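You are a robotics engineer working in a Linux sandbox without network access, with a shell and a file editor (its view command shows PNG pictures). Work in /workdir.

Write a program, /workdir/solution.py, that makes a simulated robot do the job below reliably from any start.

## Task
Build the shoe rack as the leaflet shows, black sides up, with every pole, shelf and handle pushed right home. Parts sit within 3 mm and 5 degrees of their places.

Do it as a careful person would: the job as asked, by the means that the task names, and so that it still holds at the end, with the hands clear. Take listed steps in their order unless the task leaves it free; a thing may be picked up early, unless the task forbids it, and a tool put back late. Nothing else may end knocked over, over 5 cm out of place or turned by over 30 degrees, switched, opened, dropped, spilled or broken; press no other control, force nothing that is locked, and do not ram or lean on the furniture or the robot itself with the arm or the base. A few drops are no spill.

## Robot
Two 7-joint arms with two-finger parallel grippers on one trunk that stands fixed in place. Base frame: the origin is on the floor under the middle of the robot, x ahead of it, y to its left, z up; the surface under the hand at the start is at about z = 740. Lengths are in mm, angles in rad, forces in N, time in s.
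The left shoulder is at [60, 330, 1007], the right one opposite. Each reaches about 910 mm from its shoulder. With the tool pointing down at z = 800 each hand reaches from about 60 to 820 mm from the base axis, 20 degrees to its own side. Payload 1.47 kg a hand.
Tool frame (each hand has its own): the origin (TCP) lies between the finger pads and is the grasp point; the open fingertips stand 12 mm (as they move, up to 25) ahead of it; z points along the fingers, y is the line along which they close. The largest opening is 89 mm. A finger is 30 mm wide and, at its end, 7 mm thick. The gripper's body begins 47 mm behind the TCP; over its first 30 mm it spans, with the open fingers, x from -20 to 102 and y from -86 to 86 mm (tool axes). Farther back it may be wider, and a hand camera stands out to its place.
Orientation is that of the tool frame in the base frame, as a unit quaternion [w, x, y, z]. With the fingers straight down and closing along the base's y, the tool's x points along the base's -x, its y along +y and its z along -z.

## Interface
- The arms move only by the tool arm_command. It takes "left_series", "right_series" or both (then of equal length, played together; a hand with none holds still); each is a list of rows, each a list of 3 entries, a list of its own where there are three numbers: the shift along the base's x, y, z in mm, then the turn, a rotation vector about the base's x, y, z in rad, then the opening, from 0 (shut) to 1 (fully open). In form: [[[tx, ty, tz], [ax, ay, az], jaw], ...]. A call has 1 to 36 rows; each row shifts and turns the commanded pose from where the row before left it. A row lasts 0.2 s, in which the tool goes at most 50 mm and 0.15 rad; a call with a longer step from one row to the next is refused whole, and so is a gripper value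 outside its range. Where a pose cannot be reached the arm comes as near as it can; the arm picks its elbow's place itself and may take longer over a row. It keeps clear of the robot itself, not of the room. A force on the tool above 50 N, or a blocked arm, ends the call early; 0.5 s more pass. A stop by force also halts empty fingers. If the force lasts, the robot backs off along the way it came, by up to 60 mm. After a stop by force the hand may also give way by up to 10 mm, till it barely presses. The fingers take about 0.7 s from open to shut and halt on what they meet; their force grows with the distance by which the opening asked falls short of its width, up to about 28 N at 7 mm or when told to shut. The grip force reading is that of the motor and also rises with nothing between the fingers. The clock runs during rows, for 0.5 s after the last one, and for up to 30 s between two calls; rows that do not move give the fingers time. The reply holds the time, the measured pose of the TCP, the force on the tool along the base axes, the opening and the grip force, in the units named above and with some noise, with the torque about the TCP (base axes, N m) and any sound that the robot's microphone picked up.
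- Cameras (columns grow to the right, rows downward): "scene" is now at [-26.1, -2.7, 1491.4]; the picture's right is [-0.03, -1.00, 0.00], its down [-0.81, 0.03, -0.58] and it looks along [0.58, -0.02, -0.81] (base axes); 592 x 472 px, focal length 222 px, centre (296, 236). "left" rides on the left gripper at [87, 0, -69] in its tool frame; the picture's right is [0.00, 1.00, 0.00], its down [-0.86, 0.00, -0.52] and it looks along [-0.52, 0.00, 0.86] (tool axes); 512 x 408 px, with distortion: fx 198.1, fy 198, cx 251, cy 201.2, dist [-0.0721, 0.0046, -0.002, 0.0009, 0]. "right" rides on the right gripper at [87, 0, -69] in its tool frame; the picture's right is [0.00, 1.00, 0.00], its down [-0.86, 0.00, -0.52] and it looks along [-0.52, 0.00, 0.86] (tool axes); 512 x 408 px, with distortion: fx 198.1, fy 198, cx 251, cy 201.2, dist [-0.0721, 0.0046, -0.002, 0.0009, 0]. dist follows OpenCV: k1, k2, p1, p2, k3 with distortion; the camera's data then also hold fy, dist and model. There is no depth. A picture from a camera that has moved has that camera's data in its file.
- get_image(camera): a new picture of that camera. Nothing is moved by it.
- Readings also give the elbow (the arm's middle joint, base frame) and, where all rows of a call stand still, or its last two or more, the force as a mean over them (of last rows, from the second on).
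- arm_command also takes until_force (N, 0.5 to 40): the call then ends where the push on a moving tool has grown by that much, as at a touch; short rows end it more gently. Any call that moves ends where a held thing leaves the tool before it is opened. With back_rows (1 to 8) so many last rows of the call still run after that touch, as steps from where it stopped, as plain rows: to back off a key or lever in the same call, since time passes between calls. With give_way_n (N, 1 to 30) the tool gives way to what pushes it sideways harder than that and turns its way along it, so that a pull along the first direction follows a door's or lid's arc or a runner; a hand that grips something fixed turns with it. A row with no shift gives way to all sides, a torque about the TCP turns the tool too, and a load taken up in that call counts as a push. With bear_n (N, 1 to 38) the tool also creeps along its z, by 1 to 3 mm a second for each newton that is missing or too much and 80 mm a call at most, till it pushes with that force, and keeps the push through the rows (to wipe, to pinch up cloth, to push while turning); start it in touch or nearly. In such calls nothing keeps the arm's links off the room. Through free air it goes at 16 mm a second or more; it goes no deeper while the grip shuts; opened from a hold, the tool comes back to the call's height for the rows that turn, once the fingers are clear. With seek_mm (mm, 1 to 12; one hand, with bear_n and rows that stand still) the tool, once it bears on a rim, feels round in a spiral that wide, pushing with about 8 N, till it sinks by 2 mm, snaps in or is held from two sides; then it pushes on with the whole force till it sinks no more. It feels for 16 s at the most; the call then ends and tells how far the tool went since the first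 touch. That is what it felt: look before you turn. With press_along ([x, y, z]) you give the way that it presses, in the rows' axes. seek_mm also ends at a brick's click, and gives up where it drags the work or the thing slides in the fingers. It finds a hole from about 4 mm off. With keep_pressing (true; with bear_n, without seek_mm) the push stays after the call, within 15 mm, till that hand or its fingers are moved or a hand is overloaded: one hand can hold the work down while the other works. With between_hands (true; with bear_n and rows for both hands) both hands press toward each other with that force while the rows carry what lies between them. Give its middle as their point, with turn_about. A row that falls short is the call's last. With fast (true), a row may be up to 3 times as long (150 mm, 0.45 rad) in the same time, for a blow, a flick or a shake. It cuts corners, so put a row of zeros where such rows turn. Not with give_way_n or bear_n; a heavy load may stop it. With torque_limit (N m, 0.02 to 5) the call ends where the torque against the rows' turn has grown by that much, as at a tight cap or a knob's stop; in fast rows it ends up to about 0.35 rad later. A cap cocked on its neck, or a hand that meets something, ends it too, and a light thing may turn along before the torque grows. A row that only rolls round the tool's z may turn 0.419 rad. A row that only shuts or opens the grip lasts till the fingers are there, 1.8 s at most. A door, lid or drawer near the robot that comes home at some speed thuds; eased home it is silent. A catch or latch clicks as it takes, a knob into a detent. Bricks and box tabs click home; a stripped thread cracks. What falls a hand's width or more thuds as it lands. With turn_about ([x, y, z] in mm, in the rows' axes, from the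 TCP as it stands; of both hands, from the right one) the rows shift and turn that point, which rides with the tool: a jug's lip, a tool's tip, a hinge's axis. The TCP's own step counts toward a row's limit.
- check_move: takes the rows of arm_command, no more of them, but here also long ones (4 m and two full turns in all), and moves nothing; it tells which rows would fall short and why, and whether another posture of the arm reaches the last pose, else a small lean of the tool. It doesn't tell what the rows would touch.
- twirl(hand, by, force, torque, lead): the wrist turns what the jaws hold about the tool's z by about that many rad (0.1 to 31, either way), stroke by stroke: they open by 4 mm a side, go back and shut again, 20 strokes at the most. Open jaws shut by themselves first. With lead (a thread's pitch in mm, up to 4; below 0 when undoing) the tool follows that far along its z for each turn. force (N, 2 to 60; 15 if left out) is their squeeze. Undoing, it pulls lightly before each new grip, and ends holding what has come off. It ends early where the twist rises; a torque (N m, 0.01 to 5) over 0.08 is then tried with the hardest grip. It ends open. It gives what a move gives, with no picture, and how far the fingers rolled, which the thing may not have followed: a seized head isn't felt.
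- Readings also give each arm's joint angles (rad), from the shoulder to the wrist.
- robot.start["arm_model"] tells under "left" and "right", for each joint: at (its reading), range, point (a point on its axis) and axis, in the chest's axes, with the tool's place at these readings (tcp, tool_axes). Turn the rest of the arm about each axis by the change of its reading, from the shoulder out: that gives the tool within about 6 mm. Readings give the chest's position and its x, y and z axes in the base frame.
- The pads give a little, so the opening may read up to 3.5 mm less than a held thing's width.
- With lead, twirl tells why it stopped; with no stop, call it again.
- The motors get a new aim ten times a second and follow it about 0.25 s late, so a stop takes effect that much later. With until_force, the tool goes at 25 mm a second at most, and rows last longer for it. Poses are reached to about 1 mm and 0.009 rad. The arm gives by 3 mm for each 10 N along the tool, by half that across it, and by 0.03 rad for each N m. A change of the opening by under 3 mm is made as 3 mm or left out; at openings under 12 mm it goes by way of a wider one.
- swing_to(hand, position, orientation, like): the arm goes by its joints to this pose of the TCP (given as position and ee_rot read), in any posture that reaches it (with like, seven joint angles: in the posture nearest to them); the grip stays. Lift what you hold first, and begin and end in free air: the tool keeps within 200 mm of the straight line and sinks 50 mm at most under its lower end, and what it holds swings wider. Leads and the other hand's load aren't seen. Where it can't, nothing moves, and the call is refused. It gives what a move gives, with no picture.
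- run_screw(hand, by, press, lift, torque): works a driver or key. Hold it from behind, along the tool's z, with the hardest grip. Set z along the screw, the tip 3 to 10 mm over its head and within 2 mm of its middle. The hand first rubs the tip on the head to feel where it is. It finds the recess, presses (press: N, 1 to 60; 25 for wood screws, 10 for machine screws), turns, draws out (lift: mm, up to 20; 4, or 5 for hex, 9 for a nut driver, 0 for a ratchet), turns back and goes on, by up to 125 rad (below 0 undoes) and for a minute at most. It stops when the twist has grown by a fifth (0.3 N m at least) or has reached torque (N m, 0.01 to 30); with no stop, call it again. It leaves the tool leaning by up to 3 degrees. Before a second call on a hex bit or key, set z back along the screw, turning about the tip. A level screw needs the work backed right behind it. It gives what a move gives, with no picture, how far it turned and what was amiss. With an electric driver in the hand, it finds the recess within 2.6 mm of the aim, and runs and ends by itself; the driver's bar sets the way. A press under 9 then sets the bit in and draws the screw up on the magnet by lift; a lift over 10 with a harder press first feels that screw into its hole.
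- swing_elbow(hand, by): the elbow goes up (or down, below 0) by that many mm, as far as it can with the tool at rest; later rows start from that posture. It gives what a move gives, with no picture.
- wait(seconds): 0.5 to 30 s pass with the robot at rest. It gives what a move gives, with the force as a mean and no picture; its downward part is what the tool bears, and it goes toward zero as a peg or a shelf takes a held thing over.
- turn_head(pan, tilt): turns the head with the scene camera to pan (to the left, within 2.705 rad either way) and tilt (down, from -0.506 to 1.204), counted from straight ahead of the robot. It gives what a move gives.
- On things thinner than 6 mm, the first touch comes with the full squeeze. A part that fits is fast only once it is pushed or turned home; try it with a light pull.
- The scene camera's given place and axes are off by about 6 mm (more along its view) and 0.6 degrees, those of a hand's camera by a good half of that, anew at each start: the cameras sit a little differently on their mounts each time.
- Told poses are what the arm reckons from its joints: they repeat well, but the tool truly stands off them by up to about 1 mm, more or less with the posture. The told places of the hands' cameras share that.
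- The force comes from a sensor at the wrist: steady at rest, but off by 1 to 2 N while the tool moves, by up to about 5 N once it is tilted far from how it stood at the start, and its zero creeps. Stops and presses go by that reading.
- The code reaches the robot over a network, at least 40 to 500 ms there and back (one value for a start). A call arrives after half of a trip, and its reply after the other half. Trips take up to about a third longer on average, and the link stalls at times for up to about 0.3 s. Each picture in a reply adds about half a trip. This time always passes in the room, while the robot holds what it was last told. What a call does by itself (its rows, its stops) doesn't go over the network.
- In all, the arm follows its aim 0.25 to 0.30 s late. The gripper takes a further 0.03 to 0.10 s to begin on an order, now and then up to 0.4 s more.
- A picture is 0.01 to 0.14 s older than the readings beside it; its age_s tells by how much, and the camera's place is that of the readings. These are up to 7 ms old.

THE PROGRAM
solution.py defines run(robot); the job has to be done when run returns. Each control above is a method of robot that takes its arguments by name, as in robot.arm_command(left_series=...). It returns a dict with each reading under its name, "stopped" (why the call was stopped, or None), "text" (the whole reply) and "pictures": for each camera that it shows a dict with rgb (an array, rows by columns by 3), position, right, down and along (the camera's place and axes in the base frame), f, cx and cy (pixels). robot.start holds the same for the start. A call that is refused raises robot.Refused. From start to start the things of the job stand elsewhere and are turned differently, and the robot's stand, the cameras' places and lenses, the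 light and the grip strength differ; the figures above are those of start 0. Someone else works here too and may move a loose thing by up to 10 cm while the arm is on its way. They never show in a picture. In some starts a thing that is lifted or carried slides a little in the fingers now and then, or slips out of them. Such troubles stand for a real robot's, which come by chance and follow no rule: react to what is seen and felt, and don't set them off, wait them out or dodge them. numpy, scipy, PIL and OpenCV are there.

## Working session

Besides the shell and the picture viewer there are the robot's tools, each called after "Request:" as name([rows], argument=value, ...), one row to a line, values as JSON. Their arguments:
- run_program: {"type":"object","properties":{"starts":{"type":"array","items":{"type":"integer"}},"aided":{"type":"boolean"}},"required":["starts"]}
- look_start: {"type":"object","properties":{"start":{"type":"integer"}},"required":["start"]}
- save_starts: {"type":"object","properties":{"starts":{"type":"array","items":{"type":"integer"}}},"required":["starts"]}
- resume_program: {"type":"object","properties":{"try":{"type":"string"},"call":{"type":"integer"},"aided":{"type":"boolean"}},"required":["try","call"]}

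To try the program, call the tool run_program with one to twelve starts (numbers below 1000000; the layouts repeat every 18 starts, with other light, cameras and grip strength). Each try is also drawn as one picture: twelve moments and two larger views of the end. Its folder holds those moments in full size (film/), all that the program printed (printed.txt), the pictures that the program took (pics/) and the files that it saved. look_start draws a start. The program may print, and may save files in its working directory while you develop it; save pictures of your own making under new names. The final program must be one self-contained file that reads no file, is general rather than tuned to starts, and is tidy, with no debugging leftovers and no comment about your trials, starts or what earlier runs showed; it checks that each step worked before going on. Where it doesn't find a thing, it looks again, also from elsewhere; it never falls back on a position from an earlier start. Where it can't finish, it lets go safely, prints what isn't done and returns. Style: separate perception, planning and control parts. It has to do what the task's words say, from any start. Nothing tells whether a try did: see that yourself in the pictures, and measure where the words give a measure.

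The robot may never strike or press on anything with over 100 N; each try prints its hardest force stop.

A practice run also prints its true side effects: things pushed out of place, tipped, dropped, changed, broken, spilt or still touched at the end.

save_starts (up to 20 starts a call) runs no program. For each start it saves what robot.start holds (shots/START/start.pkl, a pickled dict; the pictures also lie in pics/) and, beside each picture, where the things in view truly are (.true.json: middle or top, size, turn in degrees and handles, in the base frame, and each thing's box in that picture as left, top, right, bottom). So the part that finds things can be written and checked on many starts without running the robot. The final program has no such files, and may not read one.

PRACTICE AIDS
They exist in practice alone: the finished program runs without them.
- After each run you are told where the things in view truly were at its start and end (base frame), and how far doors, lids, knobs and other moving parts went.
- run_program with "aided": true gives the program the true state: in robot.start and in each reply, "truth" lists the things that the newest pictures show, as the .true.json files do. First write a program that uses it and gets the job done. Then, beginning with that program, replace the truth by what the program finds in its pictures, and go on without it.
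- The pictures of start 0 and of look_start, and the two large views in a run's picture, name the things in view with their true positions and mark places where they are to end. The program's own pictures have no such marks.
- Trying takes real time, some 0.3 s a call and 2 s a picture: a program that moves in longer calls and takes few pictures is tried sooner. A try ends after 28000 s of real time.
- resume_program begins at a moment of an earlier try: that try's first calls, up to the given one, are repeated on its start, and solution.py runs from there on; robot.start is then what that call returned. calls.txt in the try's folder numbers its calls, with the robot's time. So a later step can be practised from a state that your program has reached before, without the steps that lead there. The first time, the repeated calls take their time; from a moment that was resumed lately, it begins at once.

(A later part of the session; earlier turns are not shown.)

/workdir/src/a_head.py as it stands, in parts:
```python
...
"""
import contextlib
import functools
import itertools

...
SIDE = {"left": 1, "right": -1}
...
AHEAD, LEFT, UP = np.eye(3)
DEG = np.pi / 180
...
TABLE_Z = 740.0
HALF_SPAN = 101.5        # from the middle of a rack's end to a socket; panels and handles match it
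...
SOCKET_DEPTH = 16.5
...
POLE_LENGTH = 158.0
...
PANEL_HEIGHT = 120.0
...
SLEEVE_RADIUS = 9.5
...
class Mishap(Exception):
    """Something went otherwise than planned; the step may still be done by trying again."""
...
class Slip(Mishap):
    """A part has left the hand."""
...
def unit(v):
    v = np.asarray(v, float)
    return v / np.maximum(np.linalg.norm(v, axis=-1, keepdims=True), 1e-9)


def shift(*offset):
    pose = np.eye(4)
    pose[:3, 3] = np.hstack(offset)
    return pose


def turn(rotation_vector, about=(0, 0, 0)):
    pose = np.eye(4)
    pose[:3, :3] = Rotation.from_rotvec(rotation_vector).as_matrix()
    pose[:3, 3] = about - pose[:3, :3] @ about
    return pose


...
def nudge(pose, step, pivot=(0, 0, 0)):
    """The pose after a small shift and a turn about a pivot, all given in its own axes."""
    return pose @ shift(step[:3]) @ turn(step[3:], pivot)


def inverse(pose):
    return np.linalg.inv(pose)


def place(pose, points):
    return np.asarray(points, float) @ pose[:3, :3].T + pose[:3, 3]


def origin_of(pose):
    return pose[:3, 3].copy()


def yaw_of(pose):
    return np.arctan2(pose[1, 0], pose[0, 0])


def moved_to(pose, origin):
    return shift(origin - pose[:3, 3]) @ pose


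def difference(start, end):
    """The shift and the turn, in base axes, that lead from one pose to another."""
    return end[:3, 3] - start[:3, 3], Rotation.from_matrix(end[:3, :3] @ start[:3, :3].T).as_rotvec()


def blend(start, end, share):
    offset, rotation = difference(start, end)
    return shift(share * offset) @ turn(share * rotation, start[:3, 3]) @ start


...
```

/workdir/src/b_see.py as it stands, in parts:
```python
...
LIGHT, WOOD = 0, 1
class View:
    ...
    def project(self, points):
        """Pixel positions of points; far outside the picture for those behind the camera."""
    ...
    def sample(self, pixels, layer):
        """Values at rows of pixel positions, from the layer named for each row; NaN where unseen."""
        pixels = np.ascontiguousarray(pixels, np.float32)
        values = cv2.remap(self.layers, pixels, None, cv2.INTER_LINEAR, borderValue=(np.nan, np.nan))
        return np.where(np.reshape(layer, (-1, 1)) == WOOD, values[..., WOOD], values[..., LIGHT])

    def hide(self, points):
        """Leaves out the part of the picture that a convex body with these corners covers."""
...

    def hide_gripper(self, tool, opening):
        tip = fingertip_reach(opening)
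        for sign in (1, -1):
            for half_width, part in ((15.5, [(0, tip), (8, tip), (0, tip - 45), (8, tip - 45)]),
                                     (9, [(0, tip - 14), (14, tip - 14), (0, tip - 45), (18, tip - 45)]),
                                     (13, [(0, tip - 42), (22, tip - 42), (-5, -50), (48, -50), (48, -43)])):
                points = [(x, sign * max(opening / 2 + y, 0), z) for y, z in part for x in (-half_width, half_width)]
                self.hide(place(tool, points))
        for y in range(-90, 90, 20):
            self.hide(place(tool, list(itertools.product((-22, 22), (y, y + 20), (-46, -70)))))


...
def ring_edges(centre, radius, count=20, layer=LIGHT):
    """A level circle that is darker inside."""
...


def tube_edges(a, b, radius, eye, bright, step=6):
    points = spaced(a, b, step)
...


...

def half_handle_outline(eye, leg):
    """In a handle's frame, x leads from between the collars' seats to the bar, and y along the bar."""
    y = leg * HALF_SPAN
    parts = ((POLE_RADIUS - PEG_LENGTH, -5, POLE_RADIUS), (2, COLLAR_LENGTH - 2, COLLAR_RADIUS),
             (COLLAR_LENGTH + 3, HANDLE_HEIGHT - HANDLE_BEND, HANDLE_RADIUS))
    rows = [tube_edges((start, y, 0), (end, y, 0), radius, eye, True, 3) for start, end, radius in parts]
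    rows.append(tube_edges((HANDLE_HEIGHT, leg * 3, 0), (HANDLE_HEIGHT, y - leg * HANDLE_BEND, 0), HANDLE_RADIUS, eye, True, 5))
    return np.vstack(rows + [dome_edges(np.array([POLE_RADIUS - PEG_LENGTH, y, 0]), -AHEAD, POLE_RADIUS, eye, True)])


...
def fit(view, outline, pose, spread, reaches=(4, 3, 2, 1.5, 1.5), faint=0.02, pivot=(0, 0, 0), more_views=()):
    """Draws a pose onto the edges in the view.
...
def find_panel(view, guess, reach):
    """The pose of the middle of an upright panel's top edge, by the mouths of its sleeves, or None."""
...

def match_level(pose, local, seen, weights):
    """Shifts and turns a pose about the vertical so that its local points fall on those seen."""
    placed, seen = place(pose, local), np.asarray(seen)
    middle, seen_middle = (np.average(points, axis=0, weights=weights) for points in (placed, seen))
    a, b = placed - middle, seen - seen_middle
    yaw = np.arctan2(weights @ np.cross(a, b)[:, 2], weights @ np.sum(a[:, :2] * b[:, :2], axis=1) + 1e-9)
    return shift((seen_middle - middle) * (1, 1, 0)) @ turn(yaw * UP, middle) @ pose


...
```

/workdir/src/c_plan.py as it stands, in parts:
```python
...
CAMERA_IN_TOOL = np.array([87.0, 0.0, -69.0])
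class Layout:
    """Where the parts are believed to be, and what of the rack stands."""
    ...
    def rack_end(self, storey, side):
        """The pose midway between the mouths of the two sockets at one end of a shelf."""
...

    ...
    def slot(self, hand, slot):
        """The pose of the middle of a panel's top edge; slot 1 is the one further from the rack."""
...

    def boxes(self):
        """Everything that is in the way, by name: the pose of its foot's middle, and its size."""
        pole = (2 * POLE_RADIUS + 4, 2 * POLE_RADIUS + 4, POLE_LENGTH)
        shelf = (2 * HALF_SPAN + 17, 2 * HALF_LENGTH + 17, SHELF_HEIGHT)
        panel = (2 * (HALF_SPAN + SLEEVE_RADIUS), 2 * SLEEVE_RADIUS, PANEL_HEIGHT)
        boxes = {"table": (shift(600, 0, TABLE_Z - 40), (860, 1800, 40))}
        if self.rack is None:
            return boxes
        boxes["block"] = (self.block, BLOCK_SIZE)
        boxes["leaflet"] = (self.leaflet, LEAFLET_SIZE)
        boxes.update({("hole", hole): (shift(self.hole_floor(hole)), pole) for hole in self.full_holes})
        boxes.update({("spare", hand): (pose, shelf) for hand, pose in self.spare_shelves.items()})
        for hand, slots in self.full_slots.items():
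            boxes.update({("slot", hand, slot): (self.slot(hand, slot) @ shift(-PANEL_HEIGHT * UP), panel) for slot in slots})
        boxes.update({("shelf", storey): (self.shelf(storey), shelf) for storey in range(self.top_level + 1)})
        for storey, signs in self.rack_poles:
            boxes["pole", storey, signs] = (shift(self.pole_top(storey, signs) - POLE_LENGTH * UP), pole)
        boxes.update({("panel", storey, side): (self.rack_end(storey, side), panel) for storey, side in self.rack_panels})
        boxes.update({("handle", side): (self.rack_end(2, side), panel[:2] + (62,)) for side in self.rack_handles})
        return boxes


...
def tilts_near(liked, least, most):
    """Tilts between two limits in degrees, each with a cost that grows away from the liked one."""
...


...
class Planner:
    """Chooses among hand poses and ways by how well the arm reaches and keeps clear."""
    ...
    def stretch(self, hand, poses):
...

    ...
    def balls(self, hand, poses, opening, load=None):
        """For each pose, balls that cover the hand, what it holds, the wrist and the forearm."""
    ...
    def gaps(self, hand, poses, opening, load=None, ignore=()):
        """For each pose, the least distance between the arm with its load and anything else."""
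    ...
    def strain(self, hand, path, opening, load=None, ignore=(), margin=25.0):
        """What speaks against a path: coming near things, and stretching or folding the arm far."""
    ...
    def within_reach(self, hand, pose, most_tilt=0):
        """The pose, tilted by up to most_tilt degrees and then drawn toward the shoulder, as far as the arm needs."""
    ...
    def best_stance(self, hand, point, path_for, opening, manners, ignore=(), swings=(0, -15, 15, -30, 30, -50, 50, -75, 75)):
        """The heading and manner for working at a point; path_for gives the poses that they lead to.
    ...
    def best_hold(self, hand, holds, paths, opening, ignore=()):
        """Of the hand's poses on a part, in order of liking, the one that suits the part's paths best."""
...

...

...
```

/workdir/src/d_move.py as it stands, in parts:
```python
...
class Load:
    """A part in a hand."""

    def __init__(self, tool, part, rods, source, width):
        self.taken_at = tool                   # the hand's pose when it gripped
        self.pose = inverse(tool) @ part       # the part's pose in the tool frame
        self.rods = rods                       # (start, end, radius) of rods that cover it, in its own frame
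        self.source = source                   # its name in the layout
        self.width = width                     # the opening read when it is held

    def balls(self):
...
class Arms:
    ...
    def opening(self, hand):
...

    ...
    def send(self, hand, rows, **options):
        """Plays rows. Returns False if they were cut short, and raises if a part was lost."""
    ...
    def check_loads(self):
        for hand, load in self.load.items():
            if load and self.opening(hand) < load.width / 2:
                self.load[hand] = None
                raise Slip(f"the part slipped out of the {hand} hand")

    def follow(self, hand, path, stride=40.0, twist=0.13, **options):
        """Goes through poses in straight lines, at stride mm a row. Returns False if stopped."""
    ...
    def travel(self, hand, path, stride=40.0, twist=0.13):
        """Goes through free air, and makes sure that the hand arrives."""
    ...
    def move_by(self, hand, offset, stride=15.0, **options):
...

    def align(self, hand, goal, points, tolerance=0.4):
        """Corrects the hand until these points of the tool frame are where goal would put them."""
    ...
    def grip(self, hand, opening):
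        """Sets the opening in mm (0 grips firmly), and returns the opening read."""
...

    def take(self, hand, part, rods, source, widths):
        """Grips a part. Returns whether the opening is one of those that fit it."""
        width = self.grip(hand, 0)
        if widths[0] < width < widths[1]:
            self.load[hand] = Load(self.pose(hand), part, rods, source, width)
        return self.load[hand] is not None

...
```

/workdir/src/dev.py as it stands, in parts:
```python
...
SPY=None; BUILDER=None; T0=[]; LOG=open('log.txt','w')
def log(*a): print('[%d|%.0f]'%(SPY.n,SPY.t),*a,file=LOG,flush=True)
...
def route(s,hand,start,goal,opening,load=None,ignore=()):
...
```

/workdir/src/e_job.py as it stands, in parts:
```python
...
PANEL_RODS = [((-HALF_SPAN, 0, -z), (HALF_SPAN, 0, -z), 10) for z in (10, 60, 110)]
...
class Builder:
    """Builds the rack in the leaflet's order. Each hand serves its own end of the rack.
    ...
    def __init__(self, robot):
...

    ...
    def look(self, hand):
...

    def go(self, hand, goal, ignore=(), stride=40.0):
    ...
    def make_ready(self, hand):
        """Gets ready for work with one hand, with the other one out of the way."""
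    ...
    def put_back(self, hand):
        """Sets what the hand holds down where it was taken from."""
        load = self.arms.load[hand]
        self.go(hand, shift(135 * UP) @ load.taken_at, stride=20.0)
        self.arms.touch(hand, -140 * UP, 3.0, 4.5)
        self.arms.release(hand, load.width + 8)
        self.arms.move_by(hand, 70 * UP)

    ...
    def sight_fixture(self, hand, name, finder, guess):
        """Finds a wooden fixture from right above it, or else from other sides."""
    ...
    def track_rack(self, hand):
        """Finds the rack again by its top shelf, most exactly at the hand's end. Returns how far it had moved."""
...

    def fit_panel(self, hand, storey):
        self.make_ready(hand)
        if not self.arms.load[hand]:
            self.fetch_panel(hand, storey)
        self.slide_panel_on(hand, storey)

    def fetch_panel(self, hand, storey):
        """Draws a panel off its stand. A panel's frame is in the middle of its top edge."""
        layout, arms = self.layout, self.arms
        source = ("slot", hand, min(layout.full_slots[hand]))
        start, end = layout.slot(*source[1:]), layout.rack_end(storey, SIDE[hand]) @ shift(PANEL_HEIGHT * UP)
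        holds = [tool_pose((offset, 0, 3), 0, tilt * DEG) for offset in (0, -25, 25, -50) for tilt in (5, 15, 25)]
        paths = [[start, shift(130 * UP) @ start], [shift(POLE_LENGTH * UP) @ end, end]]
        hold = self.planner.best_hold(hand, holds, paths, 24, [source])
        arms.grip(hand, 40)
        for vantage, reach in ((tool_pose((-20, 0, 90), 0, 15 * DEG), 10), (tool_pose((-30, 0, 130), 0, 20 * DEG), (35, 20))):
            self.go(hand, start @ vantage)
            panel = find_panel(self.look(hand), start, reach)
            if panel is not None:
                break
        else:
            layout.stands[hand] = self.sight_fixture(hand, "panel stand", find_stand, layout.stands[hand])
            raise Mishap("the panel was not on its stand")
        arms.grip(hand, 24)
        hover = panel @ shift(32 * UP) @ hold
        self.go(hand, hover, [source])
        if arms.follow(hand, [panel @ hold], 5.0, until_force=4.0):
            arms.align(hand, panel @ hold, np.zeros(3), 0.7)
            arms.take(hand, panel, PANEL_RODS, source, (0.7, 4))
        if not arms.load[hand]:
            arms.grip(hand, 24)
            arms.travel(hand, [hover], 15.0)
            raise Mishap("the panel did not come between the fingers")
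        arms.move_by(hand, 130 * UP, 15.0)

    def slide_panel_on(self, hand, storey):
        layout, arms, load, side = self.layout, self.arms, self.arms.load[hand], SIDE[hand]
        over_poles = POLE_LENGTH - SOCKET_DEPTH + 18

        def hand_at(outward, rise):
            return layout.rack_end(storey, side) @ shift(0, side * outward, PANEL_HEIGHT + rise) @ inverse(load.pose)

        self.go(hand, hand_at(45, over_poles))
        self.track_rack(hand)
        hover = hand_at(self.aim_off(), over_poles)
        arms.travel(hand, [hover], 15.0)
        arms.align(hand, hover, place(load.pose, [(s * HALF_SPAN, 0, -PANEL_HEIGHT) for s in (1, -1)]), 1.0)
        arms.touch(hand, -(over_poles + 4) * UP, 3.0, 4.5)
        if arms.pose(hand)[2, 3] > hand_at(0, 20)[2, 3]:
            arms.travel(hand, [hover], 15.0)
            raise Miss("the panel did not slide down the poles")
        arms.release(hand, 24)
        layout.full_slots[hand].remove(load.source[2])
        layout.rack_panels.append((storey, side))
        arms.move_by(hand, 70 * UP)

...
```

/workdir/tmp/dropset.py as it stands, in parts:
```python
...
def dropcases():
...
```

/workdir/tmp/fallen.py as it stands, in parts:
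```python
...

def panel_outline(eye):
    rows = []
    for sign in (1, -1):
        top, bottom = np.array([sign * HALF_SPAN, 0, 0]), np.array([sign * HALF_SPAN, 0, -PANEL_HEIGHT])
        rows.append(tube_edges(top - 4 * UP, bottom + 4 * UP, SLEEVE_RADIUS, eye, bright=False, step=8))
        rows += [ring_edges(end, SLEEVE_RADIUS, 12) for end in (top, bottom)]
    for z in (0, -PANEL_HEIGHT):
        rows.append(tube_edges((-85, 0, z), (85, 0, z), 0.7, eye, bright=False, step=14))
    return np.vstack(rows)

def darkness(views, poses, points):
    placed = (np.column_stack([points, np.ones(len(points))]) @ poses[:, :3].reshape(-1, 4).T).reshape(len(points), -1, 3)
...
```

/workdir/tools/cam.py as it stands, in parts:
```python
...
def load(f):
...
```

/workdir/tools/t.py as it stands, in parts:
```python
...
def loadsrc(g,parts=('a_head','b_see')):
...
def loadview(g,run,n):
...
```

```bash
cd /workdir && python3 - <<'EOF'
s=open('src/b_see.py').read()
s=s.replace('''    def hide_gripper(self, tool, opening):
''','''    def without(self, bodies):
        """A copy of the view with these bodies left out."""
        view = copy.deepcopy(self)
        for points in bodies:
            view.hide(points)
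        return view

    def hide_gripper(self, tool, opening):
''')
s=s.replace('''def half_handle_outline(eye, leg):
''','''def panel_outline(eye):
    """A panel's frame is in the middle of its top edge, with x along that edge."""
    rows = [tube_edges((-85, 0, z), (85, 0, z), 0.7, eye, False, 14) for z in (0, -PANEL_HEIGHT)]
    for x in (HALF_SPAN, -HALF_SPAN):
        rows.append(tube_edges((x, 0, -4), (x, 0, 4 - PANEL_HEIGHT), SLEEVE_RADIUS, eye, False, 8))
        rows += [ring_edges(np.array([x, 0, z]), SLEEVE_RADIUS, 12) for z in (0, -PANEL_HEIGHT)]
    return np.vstack(rows)


def half_handle_outline(eye, leg):
''')
s=s.replace('''def match_level(pose, local, seen, weights):
''','''def darkness(views, poses):
    """Scores poses of a panel's middle by how much of the views it would cover with black rather than bright."""
    sheet = np.array(list(itertools.product(np.linspace(-105, 105, 12), [0], np.linspace(-55, 55, 8), [1])))
    points = (sheet @ poses[:, :3].reshape(-1, 4).T).reshape(len(sheet), -1, 3)
    scores = -np.maximum(TABLE_Z + 3 - points[..., 2].min(axis=0), 0) / 100
    for view in views:
        pixels, sight = view.project(points), points - view.eye
        dark = np.clip(3 - 7 * view.sample(pixels, LIGHT) - 2 * view.sample(pixels, WOOD), -1.5, 1)
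        area = (np.abs(np.sum(unit(sight) * poses[:, :3, 1], axis=-1)) + 0.15) * 300 ** 2 / np.sum(sight ** 2, axis=-1)
        scores += np.mean(area * np.nan_to_num(dark), axis=0) / len(views)
    return scores


def climb(score, guess, spread):
    """The pose with the best score that a random search round a guess comes to."""
    random = np.random.default_rng(0)

    def best_tried(poses, tries, spread, count):
        poses = np.repeat(poses, tries, axis=0)
        steps = random.normal(size=(len(poses), 6)) * spread * (np.arange(len(poses)) % tries > 0)[:, None]
        poses[:, :3, 3] += steps[:, :3]
        poses[:, :3, :3] = poses[:, :3, :3] @ Rotation.from_rotvec(steps[:, 3:]).as_matrix()
        return poses[np.argsort(-score(poses))[:count]]

    poses = best_tried([guess], 4000, spread, 25)
    for size in np.geomspace(12, 1, 14):
        poses = best_tried(poses, 16, size * np.repeat([1, 0.012], 3), 25)
    return poses[0]


def find_fallen_panel(views, spot, black_bodies):
    """The pose of a panel that stands, leans or lies near a level spot on the table, or None."""
    score, middle = functools.partial(darkness, [view.without(black_bodies) for view in views]), -PANEL_HEIGHT / 2 * UP
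    fits = []
    for lean in np.array([0, 15, -15, 35, -35, 60, -60, 90]) * DEG:
        pose = climb(score, nudge(spot, (0, 0, 20 + 48 * np.cos(lean), lean, 0, 0)), (60, 60, 6, 0.12, 0.04, 0.2))
        pose = pose @ turn((pose[2, 2] < 0) * np.pi * AHEAD) @ shift(-middle)
        fits.append(fit(views[0], panel_outline, pose, (4, 4, 4, 0.05, 0.05, 0.05), (6, 5, 4, 3, 2, 1.5),
                        pivot=middle, more_views=views[1:]))
    pose, support = max(fits, key=lambda found: found[1])
    return pose if support > 0.33 else None


def match_level(pose, local, seen, weights):
''')
open('src/b_see.py','w').write(s)
s=open('src/a_head.py').read()
s=s.replace("import contextlib\n","import contextlib\nimport copy\n")
open('src/a_head.py','w').write(s)
s=open('src/c_plan.py').read()
s=s.replace('''        return boxes


def tool_pose''','''        return boxes

    def black_bodies(self):
        """The corners of each shelf and panel."""
        return [place(foot, np.array(list(itertools.product((-0.5, 0.5), (-0.5, 0.5), (0, 1)))) * size)
                for name, (foot, size) in self.boxes().items() if name[0] in ("spare", "shelf", "slot", "panel")]


def tool_pose''')
open('src/c_plan.py','w').write(s)
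EOF
cat > tmp/d5.py <<'EOF'
import sys,os; sys.path.insert(0,'/workdir/tmp')
from dropset import *
from multiprocessing import Pool
G={}; loadsrc(G,('a_head','b_see','c_plan')); exec(os.environ.get('CFG',''),G); globals().update({k:v for k,v in G.items() if not k.startswith('__')})
np.set_printoptions(precision=1,suppress=True,linewidth=200)
C=dropcases(); PANEL_MIDDLE=-60*UP
def truth_of(c,views,L):
    side=SIDE[c['hand']]; known=[place(L.slot(c['hand'],s),PANEL_MIDDLE) for s in L.full_slots[c['hand']]]+[place(L.rack_end(st,sd),60*UP) for st,sd in L.rack_panels]
    for v in views:
        for t in v.meta['truth']:
            if t['name'].endswith('panel') and (t['centre'][1]-L.rack[1,3])*side>0 and all(np.linalg.norm(t['centre']-k)>12 for k in known): return t
_fit=G['fit']; SUP=[]
def fit2(*a,**k):
    r=_fit(*a,**k); SUP.append(r[1]); return r
G['fit']=fit2
def job(k):
    c=C[k]; L=Layout(); L.__dict__.update(c['state']['layout']); hand=c['hand']; SUP.clear()
    views=[loadview(G,c['run'],n) for n in c['views']]; t=truth_of(c,views,L); t0=time.process_time()
    mid=(origin_of(L.rack_end(0,SIDE[hand]))+origin_of(L.slot(*c['state']['slot'][1:])))/2; mid[2]=TABLE_Z
    p=G['find_fallen_panel'](views,moved_to(L.rack,mid),L.black_bodies())
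    if p is None: return (k,None,'%d %s none %.2f'%(k,c['run'],max(SUP)),True)
    e=place(p,PANEL_MIDDLE)-t['centre']
    return (k,p,'%d %s %s sup %.2f %s yaw %.0f tilt %.0f (%d)  %.1fs'%(k,c['run'],hand,max(SUP),e,(yaw_of(p)/DEG-t['yaw'])%180-90,np.arccos(abs(p[2,2]))/DEG-min(t['tilt'],180-t['tilt']),t['tilt'],time.process_time()-t0),abs(e).max()>2.5 or max(SUP)<0.37)
if __name__=='__main__':
    with Pool(2) as Q: R=Q.map(job,list(map(int,sys.argv[1:])) or range(len(C)))
    for r in R:
        if r[3]: print(r[2])
    pickle.dump([r[1] for r in R],open('/workdir/tmp/fallen_poses.pkl','wb'))
EOF
OMP_NUM_THREADS=1 python3 tmp/d5.py
```

```text
1 54.84 left sup 0.44 [ 0.6 -0.8 -2.5] yaw 0 tilt 0 (17)  5.8s
29 55.102 left sup 0.45 [ 1.2 -0.3 -4.5] yaw -89 tilt -1 (90)  5.7s
30 55.103 none 0.20
31 55.103 none 0.24
37 55.106 left sup 0.47 [ 1.8 -0.2 -4. ] yaw 1 tilt 0 (10)  5.8s
39 55.99 left sup 0.44 [ 0.5  0.1 -3.4] yaw -89 tilt -1 (90)  6.1s
```

```bash
cd /workdir && cat > tmp/d6.py <<'EOF'
import sys,os,types; sys.path.insert(0,'/workdir/tmp')
from dropset import *
G={}; loadsrc(G,('a_head','b_see','c_plan')); globals().update({k:v for k,v in G.items() if not k.startswith('__')})
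np.set_printoptions(precision=1,suppress=True,linewidth=200)
C=dropcases(); PS=pickle.load(open('/workdir/tmp/fallen_poses.pkl','rb'))
for k,(c,panel) in enumerate(zip(C,PS)):
    if panel is None: continue
    L=Layout(); L.__dict__.update(c['state']['layout']); hand=c['hand']; side=SIDE[hand]
    P=Planner(types.SimpleNamespace(start=c['state']['start']),L)
    end=L.rack_end(c['storey'],side)@shift(PANEL_HEIGHT*UP)
    M=[(lean,offset,tilt) for lean in (0,15,30,45) for offset in (0,-25,25,-50,-70) for tilt in (5,15,25,40)]
    def hold(lean,offset,tilt): return turn(-side*lean*DEG*AHEAD,(0,0,-10))@tool_pose((offset,0,3),0,tilt*DEG)
    def cost(m):
        h=hold(*m); return m[0]*2+abs(m[1])/5+m[2]/3+P.strain(hand,[panel@h@shift(-32*UP),panel@h,shift(130*UP)@panel@h],24)+P.strain(hand,[shift(158*UP)@end@hold(0,*m[1:]),end@hold(0,*m[1:])],24)
    m=min(M,key=cost); h=hold(*m)
    top=place(inverse(L.rack_end(0,side)),origin_of(panel))*(1,side,1)
    print(k,hand,c['storey'],'top',top,'lean %.0f'%(np.arctan2(panel[:3,2]@L.rack[:3,1]*side,panel[2,2])/DEG),m,'cost %.0f'%cost(m),'gaps',P.gaps(hand,np.array([panel@h@shift(-32*UP),panel@h,shift(130*UP)@panel@h]),24),'stretch %.0f'%P.stretch(hand,panel@h))
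EOF
OMP_NUM_THREADS=1 python3 tmp/d6.py
```

```text
0 right 0 top [-7.2 18.6 82.9] lean -11 (0, 0, 5) cost 7 gaps [43.9 13.9 90.6] stretch 407
1 left 0 top [14.5 -0.7 68.8] lean -17 (0, 0, 15) cost 7 gaps [36.  17.2 72.2] stretch 345
2 right 0 top [-29.4  -9.9  58.5] lean -34 (0, 0, 5) cost 4 gaps [37.3 18.1 57.1] stretch 368
3 left 0 top [-39.    1.7  71.6] lean -14 (0, 25, 5) cost 9 gaps [38.3 16.7 77.1] stretch 404
4 right 0 top [ 4.7 14.7 82.7] lean -14 (0, 0, 15) cost 6 gaps [33.7 20.7 88.6] stretch 364
5 left 0 top [-14.6   5.1  72.5] lean -20 (0, 0, 5) cost 10 gaps [36.7 10.6 76.4] stretch 371
6 right 0 top [26.6 -2.5 66.9] lean -24 (0, 0, 15) cost 8 gaps [45.6 16.8 60.1] stretch 437
7 left 0 top [-6.8 11.4 80.4] lean -16 (0, 0, 5) cost 9 gaps [41.7 11.5 88.6] stretch 330
8 right 0 top [11.5 47.2 86.1] lean 0 (0, 0, 5) cost 6 gaps [25.4 15.4 91.9] stretch 356
9 left 0 top [24.9 48.4 84.3] lean 0 (0, 0, 5) cost 11 gaps [22.7 13.1 81.3] stretch 370
10 right 0 top [47.9  3.5 77.6] lean -24 (0, 0, 5) cost 3 gaps [33.4 20.  53.4] stretch 441
11 left 0 top [13.9 -1.4 73.9] lean -19 (0, 0, 15) cost 5 gaps [38.7 24.  75.2] stretch 463
12 right 0 top [-0.6 13.8 81.9] lean -15 (0, 0, 15) cost 8 gaps [32.6 17.  92.8] stretch 297
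13 left 0 top [ 33.2 116.1 -14.3] lean 92 (0, -70, 40) cost 6110 gaps [-48.9 -40.5  12.8] stretch 217
14 right 0 top [25.4 52.7 73.4] lean 1 (0, 0, 5) cost 2 gaps [48.  26.  76.2] stretch 419
15 left 0 top [20.4 53.3 83.6] lean 0 (0, 0, 5) cost 6 gaps [25.7 15.3 85.7] stretch 407
16 right 0 top [ 0.6 55.7 84.4] lean -0 (0, 0, 5) cost 7 gaps [ 25.   15.  101.5] stretch 350
17 left 0 top [11.1  2.6 77.1] lean -21 (0, 0, 15) cost 5 gaps [38.8 25.4 79.6] stretch 415
18 right 0 top [ 3.6 43.7 85.4] lean 0 (0, 0, 5) cost 2 gaps [31.2 20.7 96.6] stretch 349
19 left 0 top [53.5  1.5 69.2] lean -21 (0, 0, 5) cost 3 gaps [28.  18.7 43.5] stretch 465
20 right 0 top [-10.7  65.6  85.2] lean 0 (0, 0, 5) cost 9 gaps [23.9 14.  98.9] stretch 341
21 left 0 top [-32.2  30.4  72.5] lean 0 (0, 0, 5) cost 8 gaps [36.7 12.5 64.9] stretch 327
22 right 0 top [26.3 10.  76.5] lean -17 (0, 0, 15) cost 5 gaps [40.6 21.5 68.4] stretch 331
23 left 0 top [10.4 24.2 84.1] lean -9 (0, 0, 15) cost 5 gaps [42.2 26.9 86. ] stretch 343
24 right 1 top [123.    2.7  34.5] lean -57 (45, 25, 5) cost 4166 gaps [-27.7 -26.9 -21.6] stretch 502
25 left 1 top [-67.9   8.   79.7] lean -11 (30, -70, 15) cost 183 gaps [13.5  7.9 10.4] stretch 186
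26 right 1 top [21.9 74.1 85.7] lean 1 (15, 0, 5) cost 35 gaps [28.9 18.6 54.1] stretch 380
27 left 1 top [36.8 76.7 86.3] lean -0 (15, 0, 15) cost 37 gaps [30.  20.5 55.9] stretch 345
28 right 1 top [  9.9 106.3  84.1] lean 1 (0, 0, 5) cost 3 gaps [31.9 31.9 80.8] stretch 372
29 left 1 top [  2.   10.4 -17.5] lean -89 (45, -70, 40) cost 5070 gaps [-23.7 -36.  -20.8] stretch 224
32 right 1 top [89.8  7.  53.7] lean -45 (30, 25, 5) cost 4967 gaps [-30.4 -33.8 -29.8] stretch 499
33 left 1 top [88.2 25.4 75.2] lean -0 (45, 25, 40) cost 624 gaps [12.3  0.6  2.3] stretch 376
34 right 1 top [  8.4  46.5 -12.9] lean -88 (0, -70, 40) cost 4911 gaps [-21.6 -29.  -34.9] stretch 404
35 left 1 top [26.5  5.1 49.3] lean -50 (30, -70, 40) cost 6221 gaps [-27.5 -29.  -26.7] stretch 163
36 right 1 top [10.7 96.6 85.9] lean 1 (0, 0, 5) cost 2 gaps [23.2 22.7 70.6] stretch 351
37 left 1 top [141.1   4.5  75. ] lean -10 (45, 25, 5) cost 97 gaps [38.  30.9 32.9] stretch 499
38 right 1 top [14.7 56.1 87.4] lean -1 (30, 0, 5) cost 63 gaps [38.4 20.  44.8] stretch 370
39 left 1 top [ 45.7 133.8 -15.8] lean 89 (0, -70, 40) cost 2881 gaps [-18.7 -21.6  96.8] stretch 247
```

```bash
cd /workdir && for r in 064_start108 064_start109 064_start110 064_start111 064_start112 064_start113; do python3 tools/lg.py 64.${r#064_start} 7 8 -g 'grip|EXC' | grep -o 'grip  -> [0-9.]*\|EXC.*' | awk '{printf "%s ", $NF}'; echo; done; grep -h -o 'grip  -> [0-3]\.[0-9]*' runs/064_*/log.txt | awk '{print $NF}' | sort -n | uniq -c; grep -h -B2 "EXC Slip" runs/064_*/log.txt | cut -c1-220 | head -30
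```

```text
hand') 
    220 0.000
      8 1.500
     25 1.600
     17 1.700
[459|849] grip  -> 1.700 right at <469.1 -348.3 875.2 y0.45 z(0.084 0.006 -0.996)> F[ 0.1  0.  -0.1] T[0.01, 0.02, -0.03] o1.7 j3 0.04 j7 -0.07 sw-0
[460|851]   >> stopped in row 5 (right hand): the held thing left the tool; the commanded pose is now the measured one
[460|851] EXC Slip('the part slipped out of the right hand')
--
[189|350] grip  -> 1.600 right at <479.8 -287.8 874.7 y5.73 z(0.085 0.010 -0.996)> F[-0.3  0.3  0.6] T[-0.04, -0.01, 0.0] o1.6 j3 0.09 j7 -0.01 sw-0
[190|351]   >> stopped in row 5 (right hand): the held thing left the tool; the commanded pose is now the measured one
[190|351] EXC Slip('the part slipped out of the right hand')
--
[249|466]   >> heard: thud
[249|466]   >> stopped in row 9 (left hand): the held thing left the tool; the commanded pose is now the measured one
[249|466] EXC Slip('the part slipped out of the left hand')
```

```bash
cd /workdir && python3 - <<'EOF'
s=open('src/d_move.py').read()
s=s.replace('''    def __init__(self, tool, part, rods, source, width):
''','''    def __init__(self, tool, part, rods, source, width, least_width):
''').replace('''        self.width = width                     # the opening read when it is held
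''','''        self.width = width                     # the opening read when it was gripped
        self.least_width = least_width         # under this opening the fingers are empty
''').replace("self.opening(hand) < load.width / 2:","self.opening(hand) < load.least_width:").replace("Load(self.pose(hand), part, rods, source, width)","Load(self.pose(hand), part, rods, source, width, 0.7 * widths[0])")
open('src/d_move.py','w').write(s)
s=open('src/e_job.py').read()
a=s.index("    def fit_panel("); b=s.index("    def slide_panel_on(")
s=s[:a]+'''    def fit_panel(self, hand, storey):
        layout, side = self.layout, SIDE[hand]
        slot, goal = min(layout.full_slots[hand]), layout.rack_end(storey, side) @ shift(PANEL_HEIGHT * UP)
        self.make_ready(hand)
        if not self.arms.load[hand]:
            panel = self.sight_panel(hand, storey, slot)
            if np.linalg.norm(difference(panel, goal)[0]) > 7:
                self.fetch_panel(hand, panel, goal, ("slot", hand, slot))
        if self.arms.load[hand]:
            self.slide_panel_on(hand, storey)
        layout.full_slots[hand].remove(slot)
        layout.rack_panels.append((storey, side))

    def sight_panel(self, hand, storey, slot):
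        """Finds a panel on its stand or, after a mishap, wherever it has fallen."""
        layout, start = self.layout, self.layout.slot(hand, slot)
        self.arms.grip(hand, 40)
        for vantage, reach in ((tool_pose((-20, 0, 90), 0, 15 * DEG), 10), (tool_pose((-30, 0, 130), 0, 20 * DEG), (35, 20))):
            self.go(hand, start @ vantage)
            panel = find_panel(self.look(hand), start, reach)
            if panel is not None:
                return panel
        if self.mishaps:
            spot = moved_to(layout.rack, (origin_of(layout.rack_end(0, SIDE[hand])) + origin_of(layout.stands[hand])) / 2)
            views = self.look_round(hand, origin_of(spot) + (370 + 130 * storey) * UP)
            panel = find_fallen_panel(views, spot, layout.black_bodies(("slot", hand, slot)))
            if panel is not None:
                return panel
        layout.stands[hand] = self.sight_fixture(hand, "panel stand", find_stand, layout.stands[hand])
        raise Mishap("the panel was not on its stand")

    def look_round(self, hand, middle):
        """Takes views downward from six places round a point."""
        self.arms.grip(hand, 80)
        views = []
        for x, y in ((0, -130), (0, 0), (0, 130), (-130, 130), (-130, 0), (-130, -130)):
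            eye = middle + (x, SIDE[hand] * y, 0)

            def pose_for(heading, tilt):
                return [tool_pose(eye, heading, tilt) @ shift(-CAMERA_IN_TOOL)]

            stance = self.planner.best_stance(hand, eye, pose_for, 80, tilts_near(25, 20, 45), swings=(0, -20, 20))
            self.go(hand, self.planner.within_reach(hand, pose_for(*stance)[0]))
            views.append(self.look(hand))
        return views

    def fetch_panel(self, hand, panel, goal, source):
        """Lifts a panel by its top edge. Near the rack the hand leans outward, and the panel swings into line."""
        arms, edge = self.arms, -10 * UP
        holds = [turn(-SIDE[hand] * lean * DEG * AHEAD, edge) @ tool_pose((offset, 0, 3), 0, tilt * DEG)
                 for lean in (0, 15, 30) for offset in (0, -25, 25, -50) for tilt in (5, 15, 25)]
        paths = [[panel, shift(130 * UP) @ panel], [shift(POLE_LENGTH * UP) @ goal, goal]]
        hold = self.planner.best_hold(hand, holds, paths, 24, [source])
        lean, grasp = np.arcsin(-hold[2, 1]), panel @ hold
        if self.planner.gaps(hand, np.array([grasp]), 24, ignore=[source])[0] < 0:
            raise Mishap("the panel lies where the hand cannot get at it")
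        in_line = panel @ turn(lean * AHEAD, edge)
        hover = shift(32 * in_line[:3, 2]) @ grasp
        arms.grip(hand, 24)
        self.go(hand, hover, [source])
        if arms.follow(hand, [grasp], 5.0, until_force=4.0):
            arms.align(hand, grasp, np.zeros(3), 0.7)
            arms.take(hand, in_line, PANEL_RODS, source, (0.7, 12))
        if not arms.load[hand]:
            arms.grip(hand, 24)
            arms.travel(hand, [hover], 15.0)
            raise Mishap("the panel did not come between the fingers")
        arms.move_by(hand, 130 * UP - PANEL_HEIGHT * np.sin(lean) * panel[:3, 1], 15.0)

'''+s[b:]
s=s.replace('''        layout.full_slots[hand].remove(load.source[2])
        layout.rack_panels.append((storey, side))
        arms.move_by(hand, 70 * UP)''','''        arms.move_by(hand, 70 * UP)''')
open('src/e_job.py','w').write(s)
s=open('src/c_plan.py').read()
s=s.replace('''    def black_bodies(self):
        """The corners of each shelf and panel."""
        return [place(foot, np.array(list(itertools.product((-0.5, 0.5), (-0.5, 0.5), (0, 1)))) * size)
                for name, (foot, size) in self.boxes().items() if name[0] in ("spare", "shelf", "slot", "panel")]
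''','''    def black_bodies(self, missing):
        """The corners of each shelf and panel but the missing one."""
        return [place(foot, np.array(list(itertools.product((-0.5, 0.5), (-0.5, 0.5), (0, 1)))) * size)
                for name, (foot, size) in self.boxes().items()
                if name != missing and name[0] in ("spare", "shelf", "slot", "panel")]
''')
open('src/c_plan.py','w').write(s)
s=open('tmp/d5.py').read().replace("L.black_bodies()","L.black_bodies(None)"); open('tmp/d5.py','w').write(s)
EOF
python3 - <<'EOF'
import sys; sys.path.insert(0,'/workdir/tools')
from t import *
G={}; loadsrc(G,('a_head','b_see','c_plan')); globals().update(G)
for side in (1,-1):
    hold=turn(-side*30*DEG*AHEAD,-10*UP)@tool_pose((0,0,3),0,15*DEG); lean=np.arcsin(-hold[2,1]); print(side,lean/DEG,hold[:3,2],turn(lean*AHEAD)[:3,2],-120*np.sin(lean))
EOF
```

```text
1 -29.999999999999996 [ 0.25881905 -0.48296291 -0.8365163 ] [0.        0.5       0.8660254] 59.99999999999999
-1 29.999999999999996 [ 0.25881905  0.48296291 -0.8365163 ] [ 0.        -0.5        0.8660254] -59.99999999999999
```

```bash
cd /workdir && cat > tmp/x_drop2.py <<'EOF'

_slide=Builder.slide_panel_on; DROPPED=set()
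def slide(s,hand,storey):
    if (hand,storey) in DROPPED: return _slide(s,hand,storey)
    DROPPED.add((hand,storey))
    rng=np.random.default_rng(int(abs(SPY.start['pictures']['scene']['position'][0])*1000)%100000+(hand=='left')+2*storey)
    layout,arms,load,side=s.layout,s.arms,s.arms.load[hand],SIDE[hand]
    def at(out,rise): return layout.rack_end(storey,side)@shift(0,side*out,PANEL_HEIGHT+rise)@inverse(load.pose)
    over=POLE_LENGTH-SOCKET_DEPTH+18; mode=rng.random()
    if mode<0.6: path=s.planner.route(hand,arms.aim[hand],at(45,over),2,load.balls(),[load.source]); stride=40
    else:
        s.go(hand,at(45,over)); s.track_rack(hand); path=[at(0,over),at(0,over-50)]; stride=8
    rows=[]; start=arms.aim[hand]; poses=[]
    for g in path:
        o,r=difference(start,g); n=int(max(np.linalg.norm(o)/stride,np.linalg.norm(r)/.13))+1
        rows+=[[(o/n).tolist(),(r/n).tolist(),0.0] for _ in range(n)]; poses+=[blend(start,g,(i+1)/n) for i in range(n)]; start=g
    k=int(rng.integers(0,len(rows))); arms.load[hand]=None; arms.jaw[hand]=0.3
    rows=rows[:k+3]
    for r in rows[k:]: r[2]=0.3
    arms.aim[hand]=poses[len(rows)-1]
    log('DROP',storey,mode<0.6,k,len(poses)); arms.send(hand,rows); arms.grip(hand,0)
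    raise Slip('test drop %s %d/%d'%('route' if mode<0.6 else 'slide',k,len(poses)))
Builder.slide_panel_on=slide
EOF
python3 tools/mk.py stop=16 truth=panel extra=tmp/x_drop2.py
```

```text
(no output)
```

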